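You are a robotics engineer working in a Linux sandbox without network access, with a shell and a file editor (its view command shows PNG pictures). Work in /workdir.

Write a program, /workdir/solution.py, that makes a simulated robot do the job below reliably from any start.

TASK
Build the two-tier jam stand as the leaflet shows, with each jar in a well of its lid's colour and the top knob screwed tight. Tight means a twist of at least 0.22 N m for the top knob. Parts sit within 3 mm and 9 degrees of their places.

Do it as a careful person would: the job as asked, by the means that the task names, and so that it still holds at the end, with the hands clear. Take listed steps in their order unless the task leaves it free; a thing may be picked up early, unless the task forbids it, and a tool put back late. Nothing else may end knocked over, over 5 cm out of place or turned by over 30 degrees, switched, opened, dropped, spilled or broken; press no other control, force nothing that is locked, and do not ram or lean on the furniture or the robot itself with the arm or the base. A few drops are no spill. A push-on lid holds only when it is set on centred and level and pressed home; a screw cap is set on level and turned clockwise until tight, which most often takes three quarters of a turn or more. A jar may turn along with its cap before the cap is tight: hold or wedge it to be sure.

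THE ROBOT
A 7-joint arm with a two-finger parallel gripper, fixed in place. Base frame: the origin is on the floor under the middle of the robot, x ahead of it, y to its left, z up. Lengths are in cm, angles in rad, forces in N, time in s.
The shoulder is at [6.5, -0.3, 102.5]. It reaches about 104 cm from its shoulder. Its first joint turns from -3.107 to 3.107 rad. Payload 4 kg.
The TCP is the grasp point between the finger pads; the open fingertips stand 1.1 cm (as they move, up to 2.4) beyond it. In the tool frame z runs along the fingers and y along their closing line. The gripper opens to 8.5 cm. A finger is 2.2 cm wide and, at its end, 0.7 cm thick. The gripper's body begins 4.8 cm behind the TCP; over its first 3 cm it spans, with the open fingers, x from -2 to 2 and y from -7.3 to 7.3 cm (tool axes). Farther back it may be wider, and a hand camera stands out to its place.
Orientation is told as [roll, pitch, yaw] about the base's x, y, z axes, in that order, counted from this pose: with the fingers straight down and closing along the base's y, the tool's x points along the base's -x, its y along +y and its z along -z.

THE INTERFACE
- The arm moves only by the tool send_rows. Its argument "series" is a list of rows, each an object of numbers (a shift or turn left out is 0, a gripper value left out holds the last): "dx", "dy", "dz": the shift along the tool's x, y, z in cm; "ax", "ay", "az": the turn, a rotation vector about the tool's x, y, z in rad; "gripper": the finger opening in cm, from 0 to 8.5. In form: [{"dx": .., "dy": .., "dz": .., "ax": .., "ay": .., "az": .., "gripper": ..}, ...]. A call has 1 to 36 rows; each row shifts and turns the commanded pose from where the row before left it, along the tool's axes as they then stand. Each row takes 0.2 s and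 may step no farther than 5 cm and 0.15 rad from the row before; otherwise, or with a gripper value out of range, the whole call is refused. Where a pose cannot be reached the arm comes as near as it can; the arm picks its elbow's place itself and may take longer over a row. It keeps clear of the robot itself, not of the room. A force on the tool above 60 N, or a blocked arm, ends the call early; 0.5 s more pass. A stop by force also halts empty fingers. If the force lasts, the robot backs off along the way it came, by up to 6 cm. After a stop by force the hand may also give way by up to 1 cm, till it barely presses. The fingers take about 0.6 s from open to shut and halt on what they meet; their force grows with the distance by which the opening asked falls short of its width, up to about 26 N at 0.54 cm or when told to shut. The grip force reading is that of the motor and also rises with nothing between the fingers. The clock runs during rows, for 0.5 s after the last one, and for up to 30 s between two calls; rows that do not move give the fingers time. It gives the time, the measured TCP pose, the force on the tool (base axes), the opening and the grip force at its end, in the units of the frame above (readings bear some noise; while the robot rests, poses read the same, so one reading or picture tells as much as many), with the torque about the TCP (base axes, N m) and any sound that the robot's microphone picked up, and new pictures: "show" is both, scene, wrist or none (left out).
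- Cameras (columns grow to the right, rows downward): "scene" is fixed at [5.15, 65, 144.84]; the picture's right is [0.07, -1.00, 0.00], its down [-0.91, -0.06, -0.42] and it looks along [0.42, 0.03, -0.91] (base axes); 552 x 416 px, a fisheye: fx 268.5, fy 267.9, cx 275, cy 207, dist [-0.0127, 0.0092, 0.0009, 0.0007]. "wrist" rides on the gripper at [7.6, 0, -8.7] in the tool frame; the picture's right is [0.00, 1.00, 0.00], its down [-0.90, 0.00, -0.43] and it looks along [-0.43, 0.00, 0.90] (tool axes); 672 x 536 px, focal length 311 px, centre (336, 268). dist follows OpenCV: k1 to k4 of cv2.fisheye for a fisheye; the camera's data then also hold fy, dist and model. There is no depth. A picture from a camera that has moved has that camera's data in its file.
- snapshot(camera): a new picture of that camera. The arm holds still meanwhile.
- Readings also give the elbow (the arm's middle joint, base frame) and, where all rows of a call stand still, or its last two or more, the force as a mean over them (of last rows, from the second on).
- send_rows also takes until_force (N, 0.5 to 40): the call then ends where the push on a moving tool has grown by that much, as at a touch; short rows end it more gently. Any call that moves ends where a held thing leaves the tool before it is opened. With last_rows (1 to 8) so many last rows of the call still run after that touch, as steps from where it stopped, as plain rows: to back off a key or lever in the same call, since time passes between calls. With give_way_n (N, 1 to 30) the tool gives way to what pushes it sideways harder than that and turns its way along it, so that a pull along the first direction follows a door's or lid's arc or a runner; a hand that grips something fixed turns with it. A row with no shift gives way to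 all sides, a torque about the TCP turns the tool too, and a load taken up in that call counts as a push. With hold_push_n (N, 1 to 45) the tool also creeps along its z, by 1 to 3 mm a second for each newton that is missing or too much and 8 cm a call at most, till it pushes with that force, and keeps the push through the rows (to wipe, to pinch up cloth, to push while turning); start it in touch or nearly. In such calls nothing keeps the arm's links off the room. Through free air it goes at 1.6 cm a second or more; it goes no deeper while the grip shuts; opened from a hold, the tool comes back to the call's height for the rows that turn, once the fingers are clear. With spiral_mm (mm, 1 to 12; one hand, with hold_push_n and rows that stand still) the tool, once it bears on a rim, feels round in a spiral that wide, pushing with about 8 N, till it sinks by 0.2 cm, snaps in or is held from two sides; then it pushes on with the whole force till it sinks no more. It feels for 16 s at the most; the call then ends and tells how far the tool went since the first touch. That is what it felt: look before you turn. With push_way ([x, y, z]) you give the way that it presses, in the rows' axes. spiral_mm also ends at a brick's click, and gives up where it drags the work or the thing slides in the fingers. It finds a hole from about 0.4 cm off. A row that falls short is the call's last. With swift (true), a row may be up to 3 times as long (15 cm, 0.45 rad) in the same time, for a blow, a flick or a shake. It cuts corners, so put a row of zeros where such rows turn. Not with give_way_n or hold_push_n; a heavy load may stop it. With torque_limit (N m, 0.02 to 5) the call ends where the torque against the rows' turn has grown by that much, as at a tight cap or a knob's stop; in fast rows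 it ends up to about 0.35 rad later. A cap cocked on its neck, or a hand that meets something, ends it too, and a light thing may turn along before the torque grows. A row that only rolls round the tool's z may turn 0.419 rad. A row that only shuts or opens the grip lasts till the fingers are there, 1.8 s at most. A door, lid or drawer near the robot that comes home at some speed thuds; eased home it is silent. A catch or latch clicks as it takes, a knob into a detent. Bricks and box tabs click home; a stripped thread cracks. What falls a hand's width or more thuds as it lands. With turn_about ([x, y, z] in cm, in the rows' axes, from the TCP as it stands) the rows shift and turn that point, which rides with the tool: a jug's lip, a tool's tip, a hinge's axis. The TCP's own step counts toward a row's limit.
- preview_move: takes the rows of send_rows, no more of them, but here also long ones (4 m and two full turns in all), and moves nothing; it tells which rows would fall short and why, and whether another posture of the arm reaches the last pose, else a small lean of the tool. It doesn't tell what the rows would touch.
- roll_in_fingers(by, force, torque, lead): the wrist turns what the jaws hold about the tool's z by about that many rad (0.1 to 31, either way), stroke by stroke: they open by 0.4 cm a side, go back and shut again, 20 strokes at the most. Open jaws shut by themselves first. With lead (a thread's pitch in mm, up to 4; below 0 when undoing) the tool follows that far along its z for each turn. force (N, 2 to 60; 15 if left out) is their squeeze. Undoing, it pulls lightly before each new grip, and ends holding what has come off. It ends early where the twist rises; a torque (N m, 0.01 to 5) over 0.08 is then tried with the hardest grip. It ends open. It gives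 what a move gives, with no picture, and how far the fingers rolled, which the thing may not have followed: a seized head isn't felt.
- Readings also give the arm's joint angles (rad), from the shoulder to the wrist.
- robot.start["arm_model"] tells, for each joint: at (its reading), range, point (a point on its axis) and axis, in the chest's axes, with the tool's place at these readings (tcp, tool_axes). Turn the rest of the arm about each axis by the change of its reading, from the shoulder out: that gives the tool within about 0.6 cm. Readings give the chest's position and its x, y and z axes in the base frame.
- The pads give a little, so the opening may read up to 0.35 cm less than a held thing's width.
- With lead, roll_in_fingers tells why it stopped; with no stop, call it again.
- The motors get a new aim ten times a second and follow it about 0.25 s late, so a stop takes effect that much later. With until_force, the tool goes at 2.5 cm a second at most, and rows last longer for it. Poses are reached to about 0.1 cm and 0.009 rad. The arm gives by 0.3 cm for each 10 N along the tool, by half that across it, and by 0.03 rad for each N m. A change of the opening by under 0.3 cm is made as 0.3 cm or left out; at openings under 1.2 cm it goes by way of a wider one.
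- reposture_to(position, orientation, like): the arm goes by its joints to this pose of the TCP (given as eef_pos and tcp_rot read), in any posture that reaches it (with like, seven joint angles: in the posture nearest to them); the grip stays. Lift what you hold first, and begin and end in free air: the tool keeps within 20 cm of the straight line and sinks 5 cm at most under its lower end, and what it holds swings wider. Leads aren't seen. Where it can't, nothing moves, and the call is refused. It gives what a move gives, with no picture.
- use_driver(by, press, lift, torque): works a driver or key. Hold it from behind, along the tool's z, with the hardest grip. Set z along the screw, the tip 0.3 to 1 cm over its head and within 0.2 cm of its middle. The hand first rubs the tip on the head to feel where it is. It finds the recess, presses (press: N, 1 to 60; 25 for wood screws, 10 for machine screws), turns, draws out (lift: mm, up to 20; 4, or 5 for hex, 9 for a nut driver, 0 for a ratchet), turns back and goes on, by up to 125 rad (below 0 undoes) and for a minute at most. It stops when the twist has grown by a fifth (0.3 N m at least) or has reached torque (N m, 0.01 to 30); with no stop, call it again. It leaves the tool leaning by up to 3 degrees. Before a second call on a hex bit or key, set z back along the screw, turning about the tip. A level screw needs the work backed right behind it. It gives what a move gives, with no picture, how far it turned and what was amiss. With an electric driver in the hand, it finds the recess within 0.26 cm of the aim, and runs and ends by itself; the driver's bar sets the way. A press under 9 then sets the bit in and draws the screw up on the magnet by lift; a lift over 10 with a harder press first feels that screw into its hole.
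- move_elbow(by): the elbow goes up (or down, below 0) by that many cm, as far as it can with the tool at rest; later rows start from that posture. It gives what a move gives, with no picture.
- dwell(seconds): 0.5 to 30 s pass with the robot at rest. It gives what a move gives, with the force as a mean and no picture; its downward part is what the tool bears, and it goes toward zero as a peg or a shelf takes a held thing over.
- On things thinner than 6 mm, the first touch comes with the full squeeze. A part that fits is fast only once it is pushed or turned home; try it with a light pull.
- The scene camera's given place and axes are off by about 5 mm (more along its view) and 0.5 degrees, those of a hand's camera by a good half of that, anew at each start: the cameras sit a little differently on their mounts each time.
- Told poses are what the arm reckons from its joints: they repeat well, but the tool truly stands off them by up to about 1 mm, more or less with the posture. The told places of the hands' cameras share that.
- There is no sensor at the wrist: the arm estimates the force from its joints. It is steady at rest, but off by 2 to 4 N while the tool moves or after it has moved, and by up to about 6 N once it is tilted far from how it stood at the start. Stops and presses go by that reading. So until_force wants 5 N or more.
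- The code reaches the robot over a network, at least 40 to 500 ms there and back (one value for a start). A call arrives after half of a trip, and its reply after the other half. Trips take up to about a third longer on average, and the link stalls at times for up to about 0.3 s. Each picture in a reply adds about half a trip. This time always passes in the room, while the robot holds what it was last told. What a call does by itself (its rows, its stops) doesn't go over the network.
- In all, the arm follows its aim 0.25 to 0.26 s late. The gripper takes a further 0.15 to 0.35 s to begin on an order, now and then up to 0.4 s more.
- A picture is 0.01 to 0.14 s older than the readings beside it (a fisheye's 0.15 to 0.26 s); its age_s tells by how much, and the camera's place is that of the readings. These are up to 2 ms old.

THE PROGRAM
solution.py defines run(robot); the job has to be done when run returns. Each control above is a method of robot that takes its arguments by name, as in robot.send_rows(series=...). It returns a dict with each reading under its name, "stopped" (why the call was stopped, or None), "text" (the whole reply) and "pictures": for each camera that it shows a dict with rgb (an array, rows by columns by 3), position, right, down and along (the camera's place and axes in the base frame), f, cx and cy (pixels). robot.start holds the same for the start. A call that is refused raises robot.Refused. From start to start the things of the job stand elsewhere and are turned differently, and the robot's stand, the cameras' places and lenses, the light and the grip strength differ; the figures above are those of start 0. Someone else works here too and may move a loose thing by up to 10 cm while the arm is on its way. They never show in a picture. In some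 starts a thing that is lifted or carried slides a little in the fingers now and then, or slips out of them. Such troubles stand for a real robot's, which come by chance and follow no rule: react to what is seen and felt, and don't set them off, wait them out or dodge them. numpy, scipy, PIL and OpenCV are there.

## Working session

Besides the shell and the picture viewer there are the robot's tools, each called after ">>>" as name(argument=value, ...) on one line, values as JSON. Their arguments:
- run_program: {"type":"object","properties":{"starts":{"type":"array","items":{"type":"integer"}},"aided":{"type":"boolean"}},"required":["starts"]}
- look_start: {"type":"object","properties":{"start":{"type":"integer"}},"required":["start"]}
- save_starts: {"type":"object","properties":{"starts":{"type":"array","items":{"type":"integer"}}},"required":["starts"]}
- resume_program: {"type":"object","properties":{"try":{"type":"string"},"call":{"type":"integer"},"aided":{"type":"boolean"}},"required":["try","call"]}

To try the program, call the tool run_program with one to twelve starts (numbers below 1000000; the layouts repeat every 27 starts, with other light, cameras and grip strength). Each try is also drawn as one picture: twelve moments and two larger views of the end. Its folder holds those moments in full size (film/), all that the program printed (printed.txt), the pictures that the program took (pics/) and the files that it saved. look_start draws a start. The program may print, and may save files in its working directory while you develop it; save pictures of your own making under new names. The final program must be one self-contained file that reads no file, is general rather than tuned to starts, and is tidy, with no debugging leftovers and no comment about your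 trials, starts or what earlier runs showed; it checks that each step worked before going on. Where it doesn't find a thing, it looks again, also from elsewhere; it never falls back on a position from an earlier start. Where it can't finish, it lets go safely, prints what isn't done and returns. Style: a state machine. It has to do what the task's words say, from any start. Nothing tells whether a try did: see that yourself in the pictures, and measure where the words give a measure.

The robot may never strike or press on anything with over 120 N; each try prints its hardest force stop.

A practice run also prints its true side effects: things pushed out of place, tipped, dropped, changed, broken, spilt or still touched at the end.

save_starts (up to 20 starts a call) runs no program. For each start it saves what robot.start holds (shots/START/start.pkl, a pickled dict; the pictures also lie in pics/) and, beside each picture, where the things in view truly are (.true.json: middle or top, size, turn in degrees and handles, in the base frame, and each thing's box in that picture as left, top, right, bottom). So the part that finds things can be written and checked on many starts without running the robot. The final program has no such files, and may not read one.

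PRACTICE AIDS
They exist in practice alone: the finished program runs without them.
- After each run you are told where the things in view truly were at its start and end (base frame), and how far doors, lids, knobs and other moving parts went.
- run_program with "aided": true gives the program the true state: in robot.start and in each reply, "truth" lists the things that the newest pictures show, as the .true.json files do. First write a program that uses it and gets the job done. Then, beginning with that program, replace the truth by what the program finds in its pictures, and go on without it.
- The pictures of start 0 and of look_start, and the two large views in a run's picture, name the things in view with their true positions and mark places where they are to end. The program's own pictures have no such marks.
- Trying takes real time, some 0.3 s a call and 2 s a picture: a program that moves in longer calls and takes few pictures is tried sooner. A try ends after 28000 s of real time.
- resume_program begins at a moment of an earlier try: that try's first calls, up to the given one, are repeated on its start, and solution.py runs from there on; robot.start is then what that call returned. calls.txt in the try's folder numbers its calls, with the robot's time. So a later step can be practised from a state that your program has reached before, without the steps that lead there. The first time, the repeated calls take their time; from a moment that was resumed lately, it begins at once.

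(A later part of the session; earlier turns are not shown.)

```bash
cd /workdir && cat src/c_vision.py
```

```text
# ---------------------------------------------------------------- pictures and outlines

def sample(image, uv):
    """Values of an image at an array of pixel places."""
    flat = np.asarray(uv, np.float32).reshape(-1, 2)
    size = len(flat)
    grid = np.resize(flat, (size // 1000 + 1, 1000, 2))
    values = cv2.remap(image, grid, None, cv2.INTER_LINEAR, borderMode=cv2.BORDER_REPLICATE)
    return values.reshape((-1,) + image.shape[2:])[:size].reshape(np.shape(uv)[:-1] + image.shape[2:])


def blur(image, sigma):
    return cv2.GaussianBlur(image, (0, 0), sigma)


class Mount:
    """What is learnt about the hand camera: its offset from the told pose, and its colour cast."""

    def __init__(self):
        self.offset = np.zeros(6)
        self.cast = np.array([1.04, 1.0, 0.9], np.float32)

    def learn_cast(self, views):
        grey = np.vstack([view.grey_pixels(view.rgb / self.cast) for view in views])
        if len(grey) > 1000:
            cast = np.median(grey, 0) * self.cast
            self.cast = cast / cast.mean()
        for view in views:
            view.update()


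class View:
    """A picture of the hand camera with its geometry, colours and edges."""

    def __init__(self, reply, mount):
        picture = reply["pictures"]["wrist"]
        self.mount = mount
        self.blockers = []
        self.tcp, self.tool = tool_pose(reply)
        self.opening = float(reply["grip_width"])
        self.told_eye = np.array(picture["position"], float)
        self.told_axes = np.array([picture["right"], picture["down"], picture["along"]], float)
        self.focal, self.centre = picture["f"], np.array([picture["cx"], picture["cy"]], float)
        self.rgb = blur(np.asarray(picture["rgb"], np.float32), 0.8)
        gain = 1 / (blur(self.rgb.mean(2), 4) + 20)[..., None]
        self.gx = cv2.Sobel(self.rgb, cv2.CV_32F, 1, 0, scale=1 / 8) * gain
        self.gy = cv2.Sobel(self.rgb, cv2.CV_32F, 0, 1, scale=1 / 8) * gain
        xx, yy, xy = (self.gx ** 2).sum(2), (self.gy ** 2).sum(2), (self.gx * self.gy).sum(2)
        self.grain = np.dstack([xx - yy, 2 * xy]) / (xx + yy + 0.1 ** 2)[..., None]
        self.update()

    def update(self):
        """Takes over the mount's calibration."""
        self.eye = self.told_eye + self.mount.offset[:3] @ self.told_axes
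        self.axes = rot(self.mount.offset[3:]).T @ self.told_axes
        hidden = np.zeros(self.rgb.shape[:2], np.uint8)
        for corners in hand_hulls(self.opening):
            uv = self.project(self.tcp + corners @ self.tool.T)
            cv2.fillConvexPoly(hidden, cv2.convexHull(np.round(uv).astype(np.int32)), 1)
        hidden[[0, -1]] = hidden[:, [0, -1]] = 1
        margin = 9 if self.mount.offset.any() else 25
        self.clear = (1 - cv2.dilate(hidden, np.ones((margin, margin), np.uint8))).astype(np.float32)
        balanced = self.rgb / self.mount.cast
        grey = self.grey_pixels(balanced)
        self.colour = balanced / (float(np.median(grey.mean(1))) if len(grey) > 300 else 140.0)

    def grey_pixels(self, image):
        pixels = image[::4, ::4][self.clear[::4, ::4] > 0]
        return pixels[(pixels.min(1) > 0.8 * pixels.max(1)) & (pixels.max(1) > 75)]

    def project(self, points):
        local = (np.asarray(points) - self.eye) @ self.axes.T
        return self.centre + self.focal * local[..., :2] / np.maximum(local[..., 2:], 0.5)

    def on_level(self, uv, z):
        """Where the rays through these pixels meet a level plane."""
        flat = (np.asarray(uv, float) - self.centre) / self.focal
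        rays = flat @ self.axes[:2] + self.axes[2]
        return self.eye + rays * (z - self.eye[2]) / np.minimum(rays[..., 2:], -0.05)

    def scale(self, point):
        """Pixels for each cm at this point."""
        return self.focal / max((point - self.eye) @ self.axes[2], 1.0)

    def unblocked(self, points, own=None):
        """Which of these points no blocker hides; own is the thing that they lie on."""
        free = np.ones(points.shape[:-1], bool)
        ray = self.eye - points
        length = np.maximum((ray[..., :2] ** 2).sum(-1), 1e-9)
        for x, y, r, bottom, top in solids_of(thing for thing in self.blockers if thing is not own):
            enter = np.maximum((bottom - points[..., 2]) / np.maximum(ray[..., 2], 1e-6), 0)
            leave = np.minimum((top - 0.05 - points[..., 2]) / np.maximum(ray[..., 2], 1e-6), 1)
            nearest = (((x, y) - points[..., :2]) * ray[..., :2]).sum(-1) / length
            passing = points + ray * np.minimum(np.maximum(nearest, enter), leave)[..., None]
            free &= (enter > leave) | (apart(passing, (x, y)) > r + 0.1)
        return free

    def shows(self, points, own=None):
        return (sample(self.clear, self.project(points)) > 0.99) & self.unblocked(points, own)

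    def colours(self, points, own=None):
        """The colours of those points that are in view."""
        return sample(self.colour, self.project(points))[self.shows(points, own)]

    def coverage(self, thing):
        """The share of a thing's outline that is in view."""
        points, _, weights = thing.edges(self.eye)
        return float(weights @ self.shows(points, thing) / weights.sum())

    def trace(self, thing):
        """A thing's edges in this picture: points, pixels, pixel normals, weights, and their full sum."""
        points, tangents, weights = thing.edges(self.eye)
        uv = self.project(points)
        step = self.project(points + 0.01 * tangents) - uv
        normals = step[:, ::-1] * [1, -1] / np.maximum(np.linalg.norm(step, axis=1, keepdims=True), 1e-9)
        return points, uv, normals, weights * self.unblocked(points, thing), weights.sum()

    def match(self, thing, shifts, most=1000):
        """How well edges run along a thing's outline (-1 to 1), for each shift of it in pixels."""
        _, uv, normals, weights, whole = self.trace(thing)
        stride = np.count_nonzero(weights) // most + 1
        keep = np.flatnonzero(weights)[::stride]
        if not len(keep):
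            return np.zeros(len(shifts))
        uv, (nx, ny), weights = uv[keep], normals[keep].T, weights[keep] * stride
        places = uv + shifts[:, None]
        seen = sample(self.clear, places) * weights
        agreement = (sample(self.grain, places) * np.stack([nx ** 2 - ny ** 2, 2 * nx * ny], 1)).sum(-1)
        least = 0.15 if thing in self.blockers else 0.5
        return (agreement * seen).sum(1) / np.maximum(seen.sum(1), least * whole)

    def support(self, thing):
        return float(self.match(thing, np.zeros((1, 2)))[0])

    def slide(self, thing, reach):
        """Shifts a thing on its level, by up to reach, to where its outline matches best."""
        anchor = thing.middle if thing.lean > 0.3 else thing.point(UP * min(thing.height, 3.0))
        span = min(reach * self.scale(anchor), 100)
        steps = np.linspace(-span, span, 2 * int(span / 1.4) + 3)
        shifts = combinations(steps, steps)
        scores = self.match(thing, shifts, 130)
        best = int(np.argmax(scores))
        thing.origin = thing.origin + self.on_level(self.project(anchor) + shifts[best], anchor[2]) - anchor
        return float(scores[best])

    def across(self, places, normals):
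        """The strength of the picture's edges at these places, across these normals."""
        change = sample(self.gx, places) * normals[..., :1] + sample(self.gy, places) * normals[..., 1:]
        return np.linalg.norm(change, axis=-1)

    def measure(self, thing, reach):
        """Finds the picture's edges near a thing's outline.

        Gives the outline's points, their gaps to the edges in pixels, the gaps' gradients
        with respect to a shift of the points, and weights.
        """
        points, uv, normals, weights, _ = self.trace(thing)
        steps = np.arange(-reach - 0.5, reach + 0.6, 0.5)
        strength = self.across(uv[:, None] + steps[:, None] * normals[:, None], normals[:, None])
        left, mid, right = strength[:, :-2], strength[:, 1:-1], strength[:, 2:]
        peaks = (mid >= left) * (mid > right) * np.sqrt(mid) * np.exp(-0.5 * (steps[1:-1] / reach) ** 2)
        pick = np.arange(len(uv)), peaks.argmax(1)
        left, mid, right = left[pick], mid[pick], right[pick]
        gaps = steps[1:-1][pick[1]] + 0.25 * (right - left) / np.maximum(2 * mid - left - right, 1e-6)
        weights = weights * (peaks[pick] > 0) * ramp(mid, 0.03, 0.14) * (sample(self.clear, uv) > 0.99)
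        depth = np.maximum((points - self.eye) @ self.axes[2], 0.5)
        inward = -(normals * (uv - self.centre)).sum(1) / self.focal
        gradients = np.column_stack([normals, inward]) @ self.axes * (self.focal / depth)[:, None]
        keep = weights > 0
        return points[keep], gaps[keep], gradients[keep], weights[keep]


def at_rest(thing):
    """The ways in which a thing at rest may be off: rows of (shift, turn), each one standard deviation."""
    turns = thing.kind in TIERS or thing.lean > 0.3
    return np.diag([2.0, 2.0, 0, 0, 0, 0.3 * turns])


def in_fingers(view):
    """The ways in which a held thing may have slid."""
    return lambda _: np.diag([0.06, 0.05, 0.06, 0.003, 0.01, 0.005]) @ np.kron(np.eye(2), view.tool.T)


def on_post(_):
    """The ways in which a tier may be off, given its play on the post."""
    return np.diag([0.1, 0.1, 0.03, 0.015, 0.015, 0.03])


def adjust(sightings, freedom=at_rest, mount=None, reaches=(3, 2, 2, 1.5)):
    """Fits things to the pictures that show them; sightings is a list of (thing, views).

    With a mount, the camera's offset is fitted along with them.
    """
    views = {view for _, seen in sightings for view in seen}
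    ways = [freedom(thing) for thing, _ in sightings]
    mount_ways = np.diag([0.4] * 3 + [0.008] * 3)
    total = np.zeros(6 * len(sightings) + 6)
    if mount:
        total[-6:] = mount.offset / np.diag(mount_ways)
    for reach in reaches:
        normal, right = np.eye(len(total)), -total
        for i, (thing, seen) in enumerate(sightings):
            slots = np.r_[6 * i:6 * i + 6, -6:0]
            for view in seen:
                points, gaps, gradients, weights = view.measure(thing, reach)
                own = np.hstack([gradients, np.cross(points - thing.middle, gradients)]) @ ways[i].T
                camera = -np.hstack([gradients @ view.told_axes.T,
                                     np.cross(points - view.eye, gradients) @ view.axes.T]) @ mount_ways
                rows = np.hstack([own, camera * bool(mount)])
                weights = weights / (1 + (gaps / (0.4 * reach)) ** 2) * min(1.0, 60 / max(weights.sum(), 1))
                normal[np.ix_(slots, slots)] += rows.T @ (rows * weights[:, None])
                right[slots] += rows.T @ (gaps * weights)
        change = np.linalg.solve(normal, right)
        total = total + change
        for i, (thing, _) in enumerate(sightings):
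            step, middle = change[6 * i:6 * i + 6] @ ways[i], thing.middle
            thing.axes = rot(step[3:]) @ thing.axes
            thing.origin = middle + step[:3] - thing.axes[:, 2] * thing.height / 2
        if mount:
            mount.offset = total[-6:] @ mount_ways
            for view in views:
                view.update()


class Post(Thing):
    """The square part of the foot's post, whose edges tell how the foot is turned."""

    def edges(self, eye):
        found = square_edges((eye - self.origin) @ self.axes, POST, 5.0, POST_TOP - 0.3, 40, rim=0, crease=1)
        return self.point(found[:, :3]), found[:, 3:6] @ self.axes.T, found[:, 6]


def turn_to_post(views, foot):
    """Turns the foot so that its square post fits these pictures."""
    def strength(yaw):
        post = Post(FOOT, foot.origin, spin(2, yaw))
        traces = [(view, view.trace(post)) for view in views]
        return sum(np.mean(np.sqrt(view.across(uv, normals)) * sample(view.clear, uv))
                   for view, (_, uv, normals, _, _) in traces)

    post = Post(FOOT, foot.origin, spin(2, max(np.arange(60) * np.pi / 120, key=strength)))
    adjust([(post, views)], lambda _: np.diag([0.1, 0.1, 0, 0, 0, 0.1]), reaches=(2, 2, 1.5, 1.5))
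    foot.axes = post.axes


# ---------------------------------------------------------------- colours and detection

def tints(colour):
    """How much (0 to 1) each white-balanced colour looks like each material."""
    hsv = cv2.cvtColor(np.asarray(colour, np.float32).reshape(-1, 1, 3), cv2.COLOR_RGB2HSV)
    hue, saturation, value = np.moveaxis(hsv.reshape(np.shape(colour)), -1, 0)

    def near(middle, width):
        return ramp(abs(wrap(hue - middle, 360)), width + 8, width)

    shadow = near(35, 20) * ramp(saturation + 0.6 * value, 0.85, 0.7)
    return {RED: near(0, 9) * ramp(saturation, 0.15, 0.4) * ramp(value, 0.15, 0.3),
            ORANGE: near(29, 12) * ramp(saturation, 0.2, 0.75) * ramp(value, 0.4, 0.8),
            PURPLE: near(285, 38) * ramp(saturation, 0.12, 0.35) * ramp(value, 0.06, 0.14),
            "wood": near(35, 15) * ramp(saturation, 0.25, 0.4) * ramp(value, 0.2, 0.4),
            "table": np.maximum(ramp(saturation, 0.25, 0.15), shadow) * ramp(value, 0.14, 0.24)
            * ramp(value, 1.5, 1.35)}


def ring_colours(view, thing, radii, z, count=16):
    """Colours on circles about a thing's axis, where they are in view."""
    return view.colours(thing.point(np.vstack([r * circle(count) + z * UP for r in radii])), thing)


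def surroundings(view, thing):
    """Colours just outside a thing's silhouette."""
    height = FOOT_RIM if thing.kind == FOOT else thing.height
    ends = view.project(thing.point([0 * UP, height * UP]))
    rims = thing.point([(thing.radius + 0.9) * circle(20) + z * UP for z in (0, height)])
    outward = (view.project(rims) - ends[:, None]) @ (ends[1] - ends[0]) * [[-1], [1]] >= 0
    return view.colours(rims[outward], thing)


def likeness(view, thing):
    """How well (0 to 1) the colours at a thing's place suit its kind."""
    kind, height = thing.kind, thing.height
    radii = {FOOT: (4, 6), LARGE: (3, 5), SMALL: (6.8,), KNOB: (0.4, 0.9, 1.4), WASHER: (0.9, 1.2)}
    radii = radii.get(kind, (0.8, 1.6) if kind in JARS else (1.05,))
    top = ring_colours(view, thing, radii, height if thing.radius < 5 else PLATE)
    around = surroundings(view, thing)
    if len(top) < 8 * len(radii) or len(around) < 6:
        return 0.0
    on_grey = tints(around)["table"]
    ground = np.median(around[on_grey > 0.5] if (on_grey > 0.5).sum() > 2 else around, 0)
    r, g, b = np.maximum(np.median(top, 0), 0.01) / np.maximum(ground, 0.02)
    light, blue, green = (r + g + b) / 3, b / r, g / max(r, b)
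    bore = ring_colours(view, thing, (0.1 if kind == WASHER else 0.4,), height, 6)
    hollow = 1 - np.median(bore.mean(1)) / max(np.median(top.mean(1)), 0.02) if len(bore) else 0.0
    shiny = ramp(light, 1.1, 1.3) * ramp(blue, 0.98, 0.9)
    brassy = max(ramp(blue, 0.75, 0.5), shiny) * ramp(green, 1.15, 1.02) * ramp(g / r, 0.3, 0.42)
    if kind in JARS:
        fit = ramp(tints(top)[kind].mean(), 0.05, 0.45) * ramp(blue if kind == ORANGE else 0, 0.85, 0.7)
    elif kind in TIERS:
        painted = paint(view, thing, np.array([thing.yaw]))[0]
        fit = ramp(tints(top)["wood"].mean(), 0.1, 0.4) * ramp(painted, 0.1, 0.4)
    elif kind in (FOOT, BLACK):
        fit = ramp(light, 0.85, 0.65) * ramp(green, 1.35, 1.15) * ramp(blue, 0.5, 0.7) * ramp(blue, 2.2, 1.7)
    elif kind == GREEN:
        fit = ramp(green, 1.1, 1.3)
    elif kind == WASHER:
        fit = ramp(light, 1.05, 1.2) * ramp(hollow, 0.1, 0.25) * ramp(blue, 0.55, 0.7)
    elif kind == BRASS:
        fit = brassy * ramp(hollow, 0.1, 0.4)
    else:
        fit = brassy
    return float(fit * ramp(on_grey.mean(), 0.15, 0.4))


def paint(view, tier, yaws):
    """For each of these yaws of a tier, how much of its red or purple rings shows that colour."""
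    jar = wells(tier.kind)[0][1]
    rings = np.vstack([middle + (WELL + WELL_RING) / 2 * circle(12) + RING * UP
                       for middle, kind in wells(tier.kind) if kind == jar])
    points = tier.origin + np.einsum("yij,pj->ypi", spin(2, yaws), rings)
    seen = view.shows(points, tier)
    return (tints(sample(view.colour, view.project(points)))[jar] * seen).sum(1) / np.maximum(seen.sum(1), 12)


def turn_to_paint(view, thing):
    """Turns a tier so that its coloured rings lie where the picture shows them."""
    if thing.kind in TIERS:
        yaws = np.arange(45) * np.pi / 90
        thing.axes = spin(2, yaws[np.argmax(paint(view, thing, yaws))])


def locate(view, thing, reach):
    """Moves a thing to where its outline fits a picture, within reach of its place, and gives the support."""
    if view.slide(thing, reach) < 0.2:
        return 0.0
    adjust([(thing, [view])], reaches=(3, 2, 1.5))
    return max(view.support(thing), 0.0)


class Chart:
    """A picture redrawn on a level plane, for finding blobs of known size."""
    CELL = 0.3

    def __init__(self, view, z):
        height = view.eye[2] - z
        ahead = view.on_level(view.centre, z) - view.eye
        middle = view.eye + ahead * min(1.0, 0.8 * height / max(np.hypot(*ahead[:2]), 1e-6))
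        steps = np.arange(-1.3 * height - 4, 1.3 * height + 4, self.CELL)
        self.points = combinations(middle[0] + steps, middle[1] + steps, [z]).reshape(len(steps), -1, 3)
        uv = view.project(self.points)
        self.colour = sample(view.colour, uv)
        self.clear = sample(view.clear, uv)
        self.clear[self.clear > 0] *= view.unblocked(self.points[self.clear > 0])

    def mean(self, image, sigma):
        return blur(image * self.clear, sigma / self.CELL) / (blur(self.clear, sigma / self.CELL) + 1e-3)

    def blobs(self, image, r, floor, most, where=True):
        """The places where image is higher in a disc of radius r than round it."""
        response = (self.mean(image, 0.5 * r) - self.mean(image, 1.1 * r)) * ((self.clear > 0.99) & where)
        size = 2 * int(r / self.CELL) + 1
        peaks = (response > floor) & (response >= cv2.dilate(response, np.ones((size, size), np.uint8)))
        return self.points[peaks][np.argsort(-response[peaks])[:most]]

    def seeds(self, wanted):
        """Places worth a closer look, each with a kind of part that might be there."""
        tint = tints(self.colour)
        red, _, blue = np.moveaxis(np.log(self.colour + 0.15), -1, 0)
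        on_table = self.mean(tint["table"], 3.0) > 0.2
        on_wood = self.mean(tint["wood"], 3.0) > 0.35
        searches = [((kind,), tint[kind], 2.2, 0.1, 8) for kind in JARS]
        searches += [(SLEEVES + (KNOB,), -blue, 1.4, 0.08, 35, on_table),
                     ((WASHER, KNOB, BRASS), red, 1.6, 0.025, 35, on_table),
                     (TIERS, -self.colour[..., 0], 1.5, 0.06, 6, on_wood),
                     ((FOOT,), -blue, 7.0, 0.1, 6)]
        return [(point, kind) for kinds, *search in searches if any(kind in wanted for kind in kinds)
                for point in self.blobs(*search) for kind in kinds if kind in wanted]


def detect(view, wanted):
    """The wanted kinds of parts that stand on the table in a picture."""
    found = []
    for point, kind in Chart(view, TABLE + 2.5).seeds(wanted):
        blob_height = FOOT_RIM if kind == FOOT else SIZE[kind][1] * (0.8 if kind in JARS + (WASHER,) else 0.6)
        thing = Thing(kind, at_height(view.on_level(view.project(point), TABLE + blob_height), TABLE))
        for reach in (1.2, 0.6) if kind in TIERS else (2.0 if kind == FOOT else 1.2,):
            turn_to_paint(view, thing)
            match = view.slide(thing, reach)
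        if match > 0.25 and likeness(view, thing) > 0.1:
            adjust([(thing, [view])], reaches=(3, 2, 1.5))
            thing.score = view.support(thing) * likeness(view, thing)
            if thing.score > 0.3:
                found.append(thing)
    return best_apart(found)


def best_apart(things):
    """Of things that claim the same place, keeps the best rated."""
    kept = []
    for thing in sorted(things, key=lambda t: -t.score * t.radius ** 0.25):
        if all(apart(thing.middle, k.middle) > thing.radius + k.radius - 0.8 for k in kept):
            kept.append(thing)
    return kept
```

```bash
cd /workdir && cat src/d_world.py dev/hook.py
```

```text
# ---------------------------------------------------------------- what is where

class Leaflet:
    """The leaflet as an obstacle: a board that leans back from its foot line."""
    TOP, LEAN = 101.5, 0.38

    def __init__(self, a, b):
        self.middle = at_height((a + b) / 2, TABLE)
        self.along = unit(at_height(b - a, 0))
        self.half = max(apart(a, b) / 2, 42 - apart(a, b) / 2) + 1
        front = np.cross(UP, self.along)
        self.front = front * np.sign(front @ (SHOULDER - self.middle))

    def distance(self, points):
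        offset = points - self.middle
        ahead = offset @ (self.front * np.cos(self.LEAN) + UP * np.sin(self.LEAN))
        return separation(ahead, abs(offset @ self.along) - self.half, points[..., 2] - self.TOP)


def find_leaflet(views):
    """Finds the leaflet's foot line: the near side of a wide patch that is white and printed."""
    cell, steps = 0.5, np.arange(-120, 120, 0.5)
    points = combinations(SHOULDER[0] + steps, steps, [TABLE]).reshape(len(steps), -1, 3)
    votes, seen = np.zeros((2,) + points.shape[:2], np.float32)
    for view in views:
        uv = view.project(points)
        colour, clear = sample(view.colour, uv), sample(view.clear, uv)
        votes += clear * ramp(colour.min(2), 1.18, 1.28)
        seen += clear
    white = (votes > 0.45 * np.maximum(seen, 1)) & (radius(points) > 50)
    white = cv2.morphologyEx(white.astype(np.uint8), cv2.MORPH_CLOSE, np.ones((3, 3), np.uint8))
    count, labels, stats, _ = cv2.connectedComponentsWithStats(white)
    if count < 2 or stats[1:, cv2.CC_STAT_AREA].max() * cell ** 2 < 100:
        return None
    patch = points[labels == 1 + np.argmax(stats[1:, cv2.CC_STAT_AREA])][:, :2].astype(np.float32)
    hull = cv2.approxPolyDP(cv2.convexHull(patch), 1.0, True)[:, 0]
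    near = [(a, b) for a, b in zip(hull, np.roll(hull, 1, 0))
            if abs(wrap(bearing(a, b) - azimuth((a + b) / 2), np.pi)) > 0.9 and radius((a + b) / 2) < radius(patch.mean(0))]
    return Leaflet(*max(near, key=lambda ends: apart(*ends))) if near else None


def rate(view, thing, reach):
    """Fits a thing near its place in a picture and gives the evidence (0 to 1) that it is there."""
    return locate(view, thing, reach) * (0.5 + 0.5 * likeness(view, thing))


class World:
    """The loose parts, the stand as far as it is built, the held part, and the leaflet."""

    def __init__(self):
        self.mount = Mount()
        self.guesses = []
        self.stand = []
        self.held = None
        self.leaflet = None
        self.area = None

    def blockers(self):
        return self.stand + ([self.held] if self.held else [])

    def wanted(self):
        """How many parts of each kind are still loose."""
        return Counter(COUNT) - Counter(thing.kind for thing in self.blockers())

    def loose(self, kind=None):
        """The loose parts, as far as they are known."""
        left, found = self.wanted(), []
        for thing in best_apart([t for t in self.guesses if left[t.kind] and t.score > 0.3]):
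            left[thing.kind] -= 1
            if left[thing.kind] >= 0 and kind in (None, thing.kind):
                found.append(thing)
        return found

    def obstacles(self):
        loose = self.loose()
        return self.stand + loose + [t for t in self.guesses if t.score > 0.5 and t not in loose]

    def riders(self, tier):
        """The jars that stand on a tier."""
        return [thing for thing in self.stand if thing.kind in {jar for _, jar in wells(tier.kind)}]

    def on_stand(self, kind):
        return next((thing for thing in self.stand if thing.kind == kind), None)

    def take(self, thing):
        self.held = thing
        self.guesses = [t for t in self.guesses if apart(t.middle, thing.middle) > thing.radius]
        self.stand = [t for t in self.stand if t is not thing]

    def put(self, thing, on_stand):
        self.held = None
        if thing.kind == FOOT:
            self.stand.insert(0, thing)
        else:
            (self.stand if on_stand else self.guesses).append(thing)

    def margin(self, points):
        """How far points lie inside the area in which the parts were laid out."""
        return np.array([cv2.pointPolygonTest(self.area, (float(p[0]), float(p[1])), True) for p in points])

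    def add(self, found):
        for thing in found:
            if self.leaflet and self.leaflet.distance(thing.origin) < 0:
                continue
            if all(t.kind != thing.kind or apart(t.middle, thing.middle) > 1.5 for t in self.guesses):
                self.guesses.append(thing)

    def sightings(self, views, reach):
        """Rates each guess by all of these pictures, and pairs it with those that show it."""
        pairs = []
        for thing in self.guesses:
            probes = {view: thing.copy() for view in views if view.coverage(thing) > 0.6}
            scores = {view: rate(view, probe, reach) for view, probe in probes.items()}
            seen = [view for view, score in scores.items() if score > 0.35]
            if scores:
                thing.score = (sum(scores.values()) + max(scores.values())) / (len(scores) + 1.3)
            if seen:
                thing.origin = np.median([probes[view].origin for view in seen], 0)
                pairs.append((thing, seen))
        return pairs

    def calibrate(self, views, more=()):
        """Fits the camera's mount and the places of the parts to these pictures and any more sightings."""
        for reach, reaches in ((1.3, (7, 5, 4, 3, 2)), (0.4, (3, 2, 1.5, 1.5))):
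            pairs, sure = self.sightings(views, reach), self.loose()
            adjust([pair for pair in pairs if pair[0] in sure] + list(more), mount=self.mount, reaches=reaches)
            for view in views:
                view.update()
        self.guesses = [thing for thing in self.guesses if thing.score > 0.25]

    def map_table(self, views):
        self.leaflet = find_leaflet(views)
        guesses, self.guesses = sorted(self.guesses, key=lambda t: -t.score), []
        self.add(guesses)
        rims = np.vstack([thing.origin + thing.radius * circle(12) for thing in self.loose()])
        self.area = cv2.convexHull(rims[:, :2].astype(np.float32))

    def see(self, view):
        """Brings the loose parts up to date with a picture."""
        for thing in self.guesses:
            if view.coverage(thing) > 0.7:
                probe, near = thing.copy(), ramp(view.scale(thing.middle), 3, 14)
                score = rate(view, probe, 0.9)
                thing.score += (0.15 + 0.55 * near) * (score - thing.score)
                if score > 0.4 and (near > 0.6 or apart(probe.origin, thing.origin) > 0.4):
                    thing.take_pose(probe)
        wanted = self.wanted()
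        self.guesses = [thing for thing in self.guesses if thing.score > 0.2 and wanted[thing.kind]]
        found = detect(view, wanted)
        for thing in found:
            thing.score *= 0.75
        self.add(found)

    def landmark(self, view):
        """The wide part of the stand that a picture shows best."""
        return max((thing for thing in self.stand if thing.radius > 5), key=view.coverage)

    def stand_is_there(self, view):
        """Whether a picture shows the stand in its place; None if too little of it is in view."""
        mark = self.landmark(view)
        if view.coverage(mark) < 0.25:
            return None
        steps = np.linspace(-0.5, 0.5, 13) * view.scale(mark.origin)
        if mark.kind in TIERS:
            self.refit_tier(view, mark)
        return bool(view.match(mark, combinations(steps, steps), 150).max() > 0.28)

    def find_stand(self, view):
        """Looks for the stand up to a hand's breadth from its place, and tells whether it was found."""
        mark, blockers = self.landmark(view), view.blockers
        view.blockers = [thing for thing in blockers if thing is self.held]
        found, steps = [], np.arange(-12, 12.1, 3)
        for offset in combinations(steps, steps, [0]):
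            probe = Thing(mark.kind, mark.origin + offset)
            for reach in (1.8, 0.6):
                turn_to_paint(view, probe)
                match = view.slide(probe, reach)
            probe.score = locate(view, probe, 0.4) if match > 0.3 else 0.0
            found.append(probe)
        view.blockers = blockers
        best = max(found, key=lambda thing: thing.score)
        if best.score > 0.35:
            carry_along(self.stand, mark.copy(), best)
        return best.score > 0.35

    def refit_tier(self, view, tier):
        """Fits a tier, which has play on the post and tips toward its jars, to a picture."""
        before, riders = tier.copy(), self.riders(tier)
        burden = sum((jar.origin - tier.origin for jar in riders), np.zeros(3)) * [1, 1, 0]
        tipped = rot(TIER_PLAY * np.cross(UP, burden) / max(np.linalg.norm(burden), 12))
        tier.origin = at_height(self.stand[0].origin, seat(tier.kind))
        fits = []
        for turn in np.linspace(-0.1, 0.1, 11):
            tier.axes = tipped @ spin(2, before.yaw + turn)
            fits.append((view.match(tier, combinations(*[(-2, 0, 2)] * 2)).max() - abs(turn) / 2, turn, tier.axes))
        tier.axes = max(fits)[2]
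        adjust([(tier, [view])], on_post, reaches=(4, 3, 2, 1.5))
        carry_along(riders, before, tier)

    def refit_post(self, view):
        """Fits the place of the post to a close picture."""
        foot = self.stand[0]
        before = foot.copy()
        adjust([(foot, [view])], lambda _: np.diag([0.15, 0.15, 0, 0, 0, 0]), reaches=(5, 4, 3, 2, 1.5))
        carry_along(self.stand[1:], before, foot)


# ================================================================ development hook
import pickle as _pk, time as _tm
_TN={'jam stand foot':FOOT,'large tier':LARGE,'small tier':SMALL,'strawberry jam jar':RED,'marmalade jar':ORANGE,'grape jelly jar':PURPLE,'short black sleeve':BLACK,'long brass sleeve':BRASS,'green sleeve':GREEN,'thick washer':WASHER,'top knob':KNOB}
_LOG=open('log.txt','w'); _SNAP=[]; _B=[None]; _CALLS=[0]
def _log(*a): print(*a,file=_LOG,flush=True)
def _r(x,n=2): return np.round(np.asarray(x,float),n).tolist()
def _truth(reply):
    T=reply.get('truth') or []; T=T['things'] if isinstance(T,dict) else T
    return [t for t in T if t['name'] in _TN]
def _err(thing,reply=None):
    T=[t for t in _truth(reply or _B[0].arm.reply) if _TN[t['name']]==thing.kind]
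    if not T: return 'n/a'
    m=thing.middle; t=min(T,key=lambda t:np.linalg.norm(np.array(t['centre'])-m))
    s=f"err{_r(m-t['centre'])} tilt {t.get('tilt')}/{np.degrees(thing.lean):.1f}"
    if thing.radius>5: s+=f" dyaw {np.degrees(wrap(thing.yaw-np.radians(t['yaw']),np.pi/2)):.1f}"
    return s
def _dump(t): return t and (t.kind,t.origin.copy(),t.axes.copy(),float(t.score))
class _Robot:
    def __init__(s,r): s._r=r; s.start=r.start; s.Refused=r.Refused
    def __getattr__(s,name):
        def call(**k):
            try: rep=getattr(s._r,name)(**k)
            except s._r.Refused as e: _log('    REFUSED',name,str(e)[:200]); raise
            _CALLS[0]+=1
            extra=[l for l in rep['text'].split('\n') if any(w in l for w in('reach','sound','thud','click','crack','short'))]
            if rep['stopped'] or extra or name=='roll_in_fingers' or 'hold_push_n' in k: _log(f"    #{_CALLS[0]} {name} t{rep.get('time_s')} pos{rep['eef_pos']} F{rep['contact_force']} M{rep['moment']} w{rep['grip_width']}",rep['stopped'],extra, rep['text'][:400].replace('\n',' | ') if name=='roll_in_fingers' or 'hold_push_n' in k else '')
            return rep
        return call
def _wrap(cls,name,after):
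    f=getattr(cls,name)
    def g(self,*a,**k):
        out=f(self,*a,**k); after(self,out,*a); return out
    setattr(cls,name,g)
def _pic(b,view):
    w=b.world; rep=dict(b.arm.reply); p=dict(rep['pictures']['wrist']); p['rgb']=cv2.imencode('.png',np.asarray(p['rgb'],np.uint8))[1]; rep['pictures']={'wrist':p}
    _SNAP.append(dict(reply=rep,offset=w.mount.offset.copy(),cast=w.mount.cast.copy(),stand=[_dump(t) for t in w.stand],guesses=[_dump(t) for t in w.guesses],held=_dump(w.held),leaflet=w.leaflet and dict(w.leaflet.__dict__),area=w.area,state=_STATE[0],job=b.job and _dump(b.job.thing)))
    _log(f'  pic {len(_SNAP)-1}',[(t['centre'],t['yaw'],t.get('tilt')) for t in _truth(rep) if _TN[t['name']] in (KNOB,FOOT)] if _STATE[0]=='tighten' else '')
_STATE=['']
_wrap(Builder,'picture',_pic)
_wrap(Builder,'fit_load',lambda b,o,v:_log('    load',_err(b.world.held),'sup %.2f cov %.2f'%(v.support(b.world.held),v.coverage(b.world.held))))
_wrap(World,'refit_post',lambda w,o,v:_log('    post',_err(w.stand[0]),'sup %.2f cov %.2f'%(v.support(w.stand[0]),v.coverage(w.stand[0]))))
_wrap(World,'refit_tier',lambda w,o,v,t:_log('    tier',_err(t),'sup %.2f cov %.2f'%(v.support(t),v.coverage(t))))
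_wrap(World,'stand_is_there',lambda w,o,v:_log('    stand',o,w.landmark(v).kind,'sup %.2f cov %.2f'%(v.support(w.landmark(v)),v.coverage(w.landmark(v))),_err(w.landmark(v))))
_wrap(World,'calibrate',lambda w,o,*a:_log('    mount',_r(w.mount.offset,4),'missing',dict(w.wanted()-Counter(t.kind for t in w.loose())),'low',[(t.kind,round(float(t.score),2)) for t in w.loose() if t.score<.55]))
import io as _io
_SAVED={}; _RESUME=None
class _P(_pk.Pickler):
    def persistent_id(s,o): return o.__name__ if isinstance(o,type) and globals().get(o.__name__) is o and o is not Counter else None
class _U(_pk.Unpickler):
    def persistent_load(s,n): return globals()[n]
def _save(b,name):
    d={k:v for k,v in b.__dict__.items() if k not in('robot','arm','views','visits','plan')}; d['plan']=b.plan and tuple(b.plan); d['aim']=(b.arm.point,b.arm.axes)
    f=_io.BytesIO(); _P(f).dump(d); _SAVED[_CALLS[0],name]=f.getvalue()
def _restore(b,run,call,name):
    d=_U(_io.BytesIO(_pk.load(open(f'/workdir/runs/{run}/states.pkl','rb'))[call,name])).load()
    b.arm.point,b.arm.axes=d.pop('aim'); d['plan']=d['plan'] and Plan(*d['plan']); b.__dict__.update(d); _CALLS[0]=call
    Builder.survey=lambda b: State[name.upper()]
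def _state(name):
    f=getattr(Builder,name)
    def g(b):
        _save(b,name); _STATE[0]=name; t0=_tm.process_time()
        _log(f"{name.upper()} #{_CALLS[0]} t{b.arm.reply.get('time_s')} pose{_r(b.arm.pose)}")
        out=f(b); j=b.job
        if name=='choose' and j and out is State.APPROACH: _log(f"  JOB {j.kind} {'' if j.base else 'ASIDE'} from{_r(j.thing.origin,1)} score {j.thing.score:.2f} to{_r(j.goal().origin,1)} grip h{b.plan.grip[3]-azimuth(b.plan.grip):.2f} t{b.plan.grip[4]:.2f} cpu {_tm.process_time()-t0:.1f}")
        if name=='approach': _log('    thing',_err(j.thing),'score %.2f'%j.thing.score)
        if name=='study': _log('    foot',_err(b.world.stand[0]))
        if name=='grasp': _log('    width',b.arm.width)
        if name=='grasp' and b.load: _log('    gripped',_err(b.load.out_of(*tool_pose(b.arm.reply))),b.arm.reply['grip_force'])
        if name=='carry' and b.load: _log('    carried',_err(b.load.out_of(*tool_pose(b.arm.reply))),b.arm.width,b.arm.reply['contact_force'])
        if name=='lower' and b.load: _log('    lowered',_err(b.load.out_of(*tool_pose(b.arm.reply))),'above goal %.2f'%(b.load.out_of(*tool_pose(b.arm.reply)).origin[2]-j.goal().origin[2]),b.arm.reply['contact_force'])
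        if name=='release': _log('    placed',j.kind,_err(j.thing))
        return out
    setattr(Builder,name,g)
for _s in State:
    if hasattr(Builder,_s.name.lower()): _state(_s.name.lower())
def run(robot):
    b=_B[0]=Builder(_Robot(robot)); t0=_tm.time()
    if _RESUME: _restore(b,*_RESUME)
    try: b.work()
    finally:
        _pk.dump(_SAVED,open('states.pkl','wb'))
        _log('END real',round(_tm.time()-t0),'cpu',round(_tm.process_time()),{k.name:v for k,v in b.visits.items() if isinstance(k,State)}); _pk.dump(_SNAP,open('snaps.pkl','wb'))
        print('end',{k.name:v for k,v in b.visits.items() if isinstance(k,State)})
```

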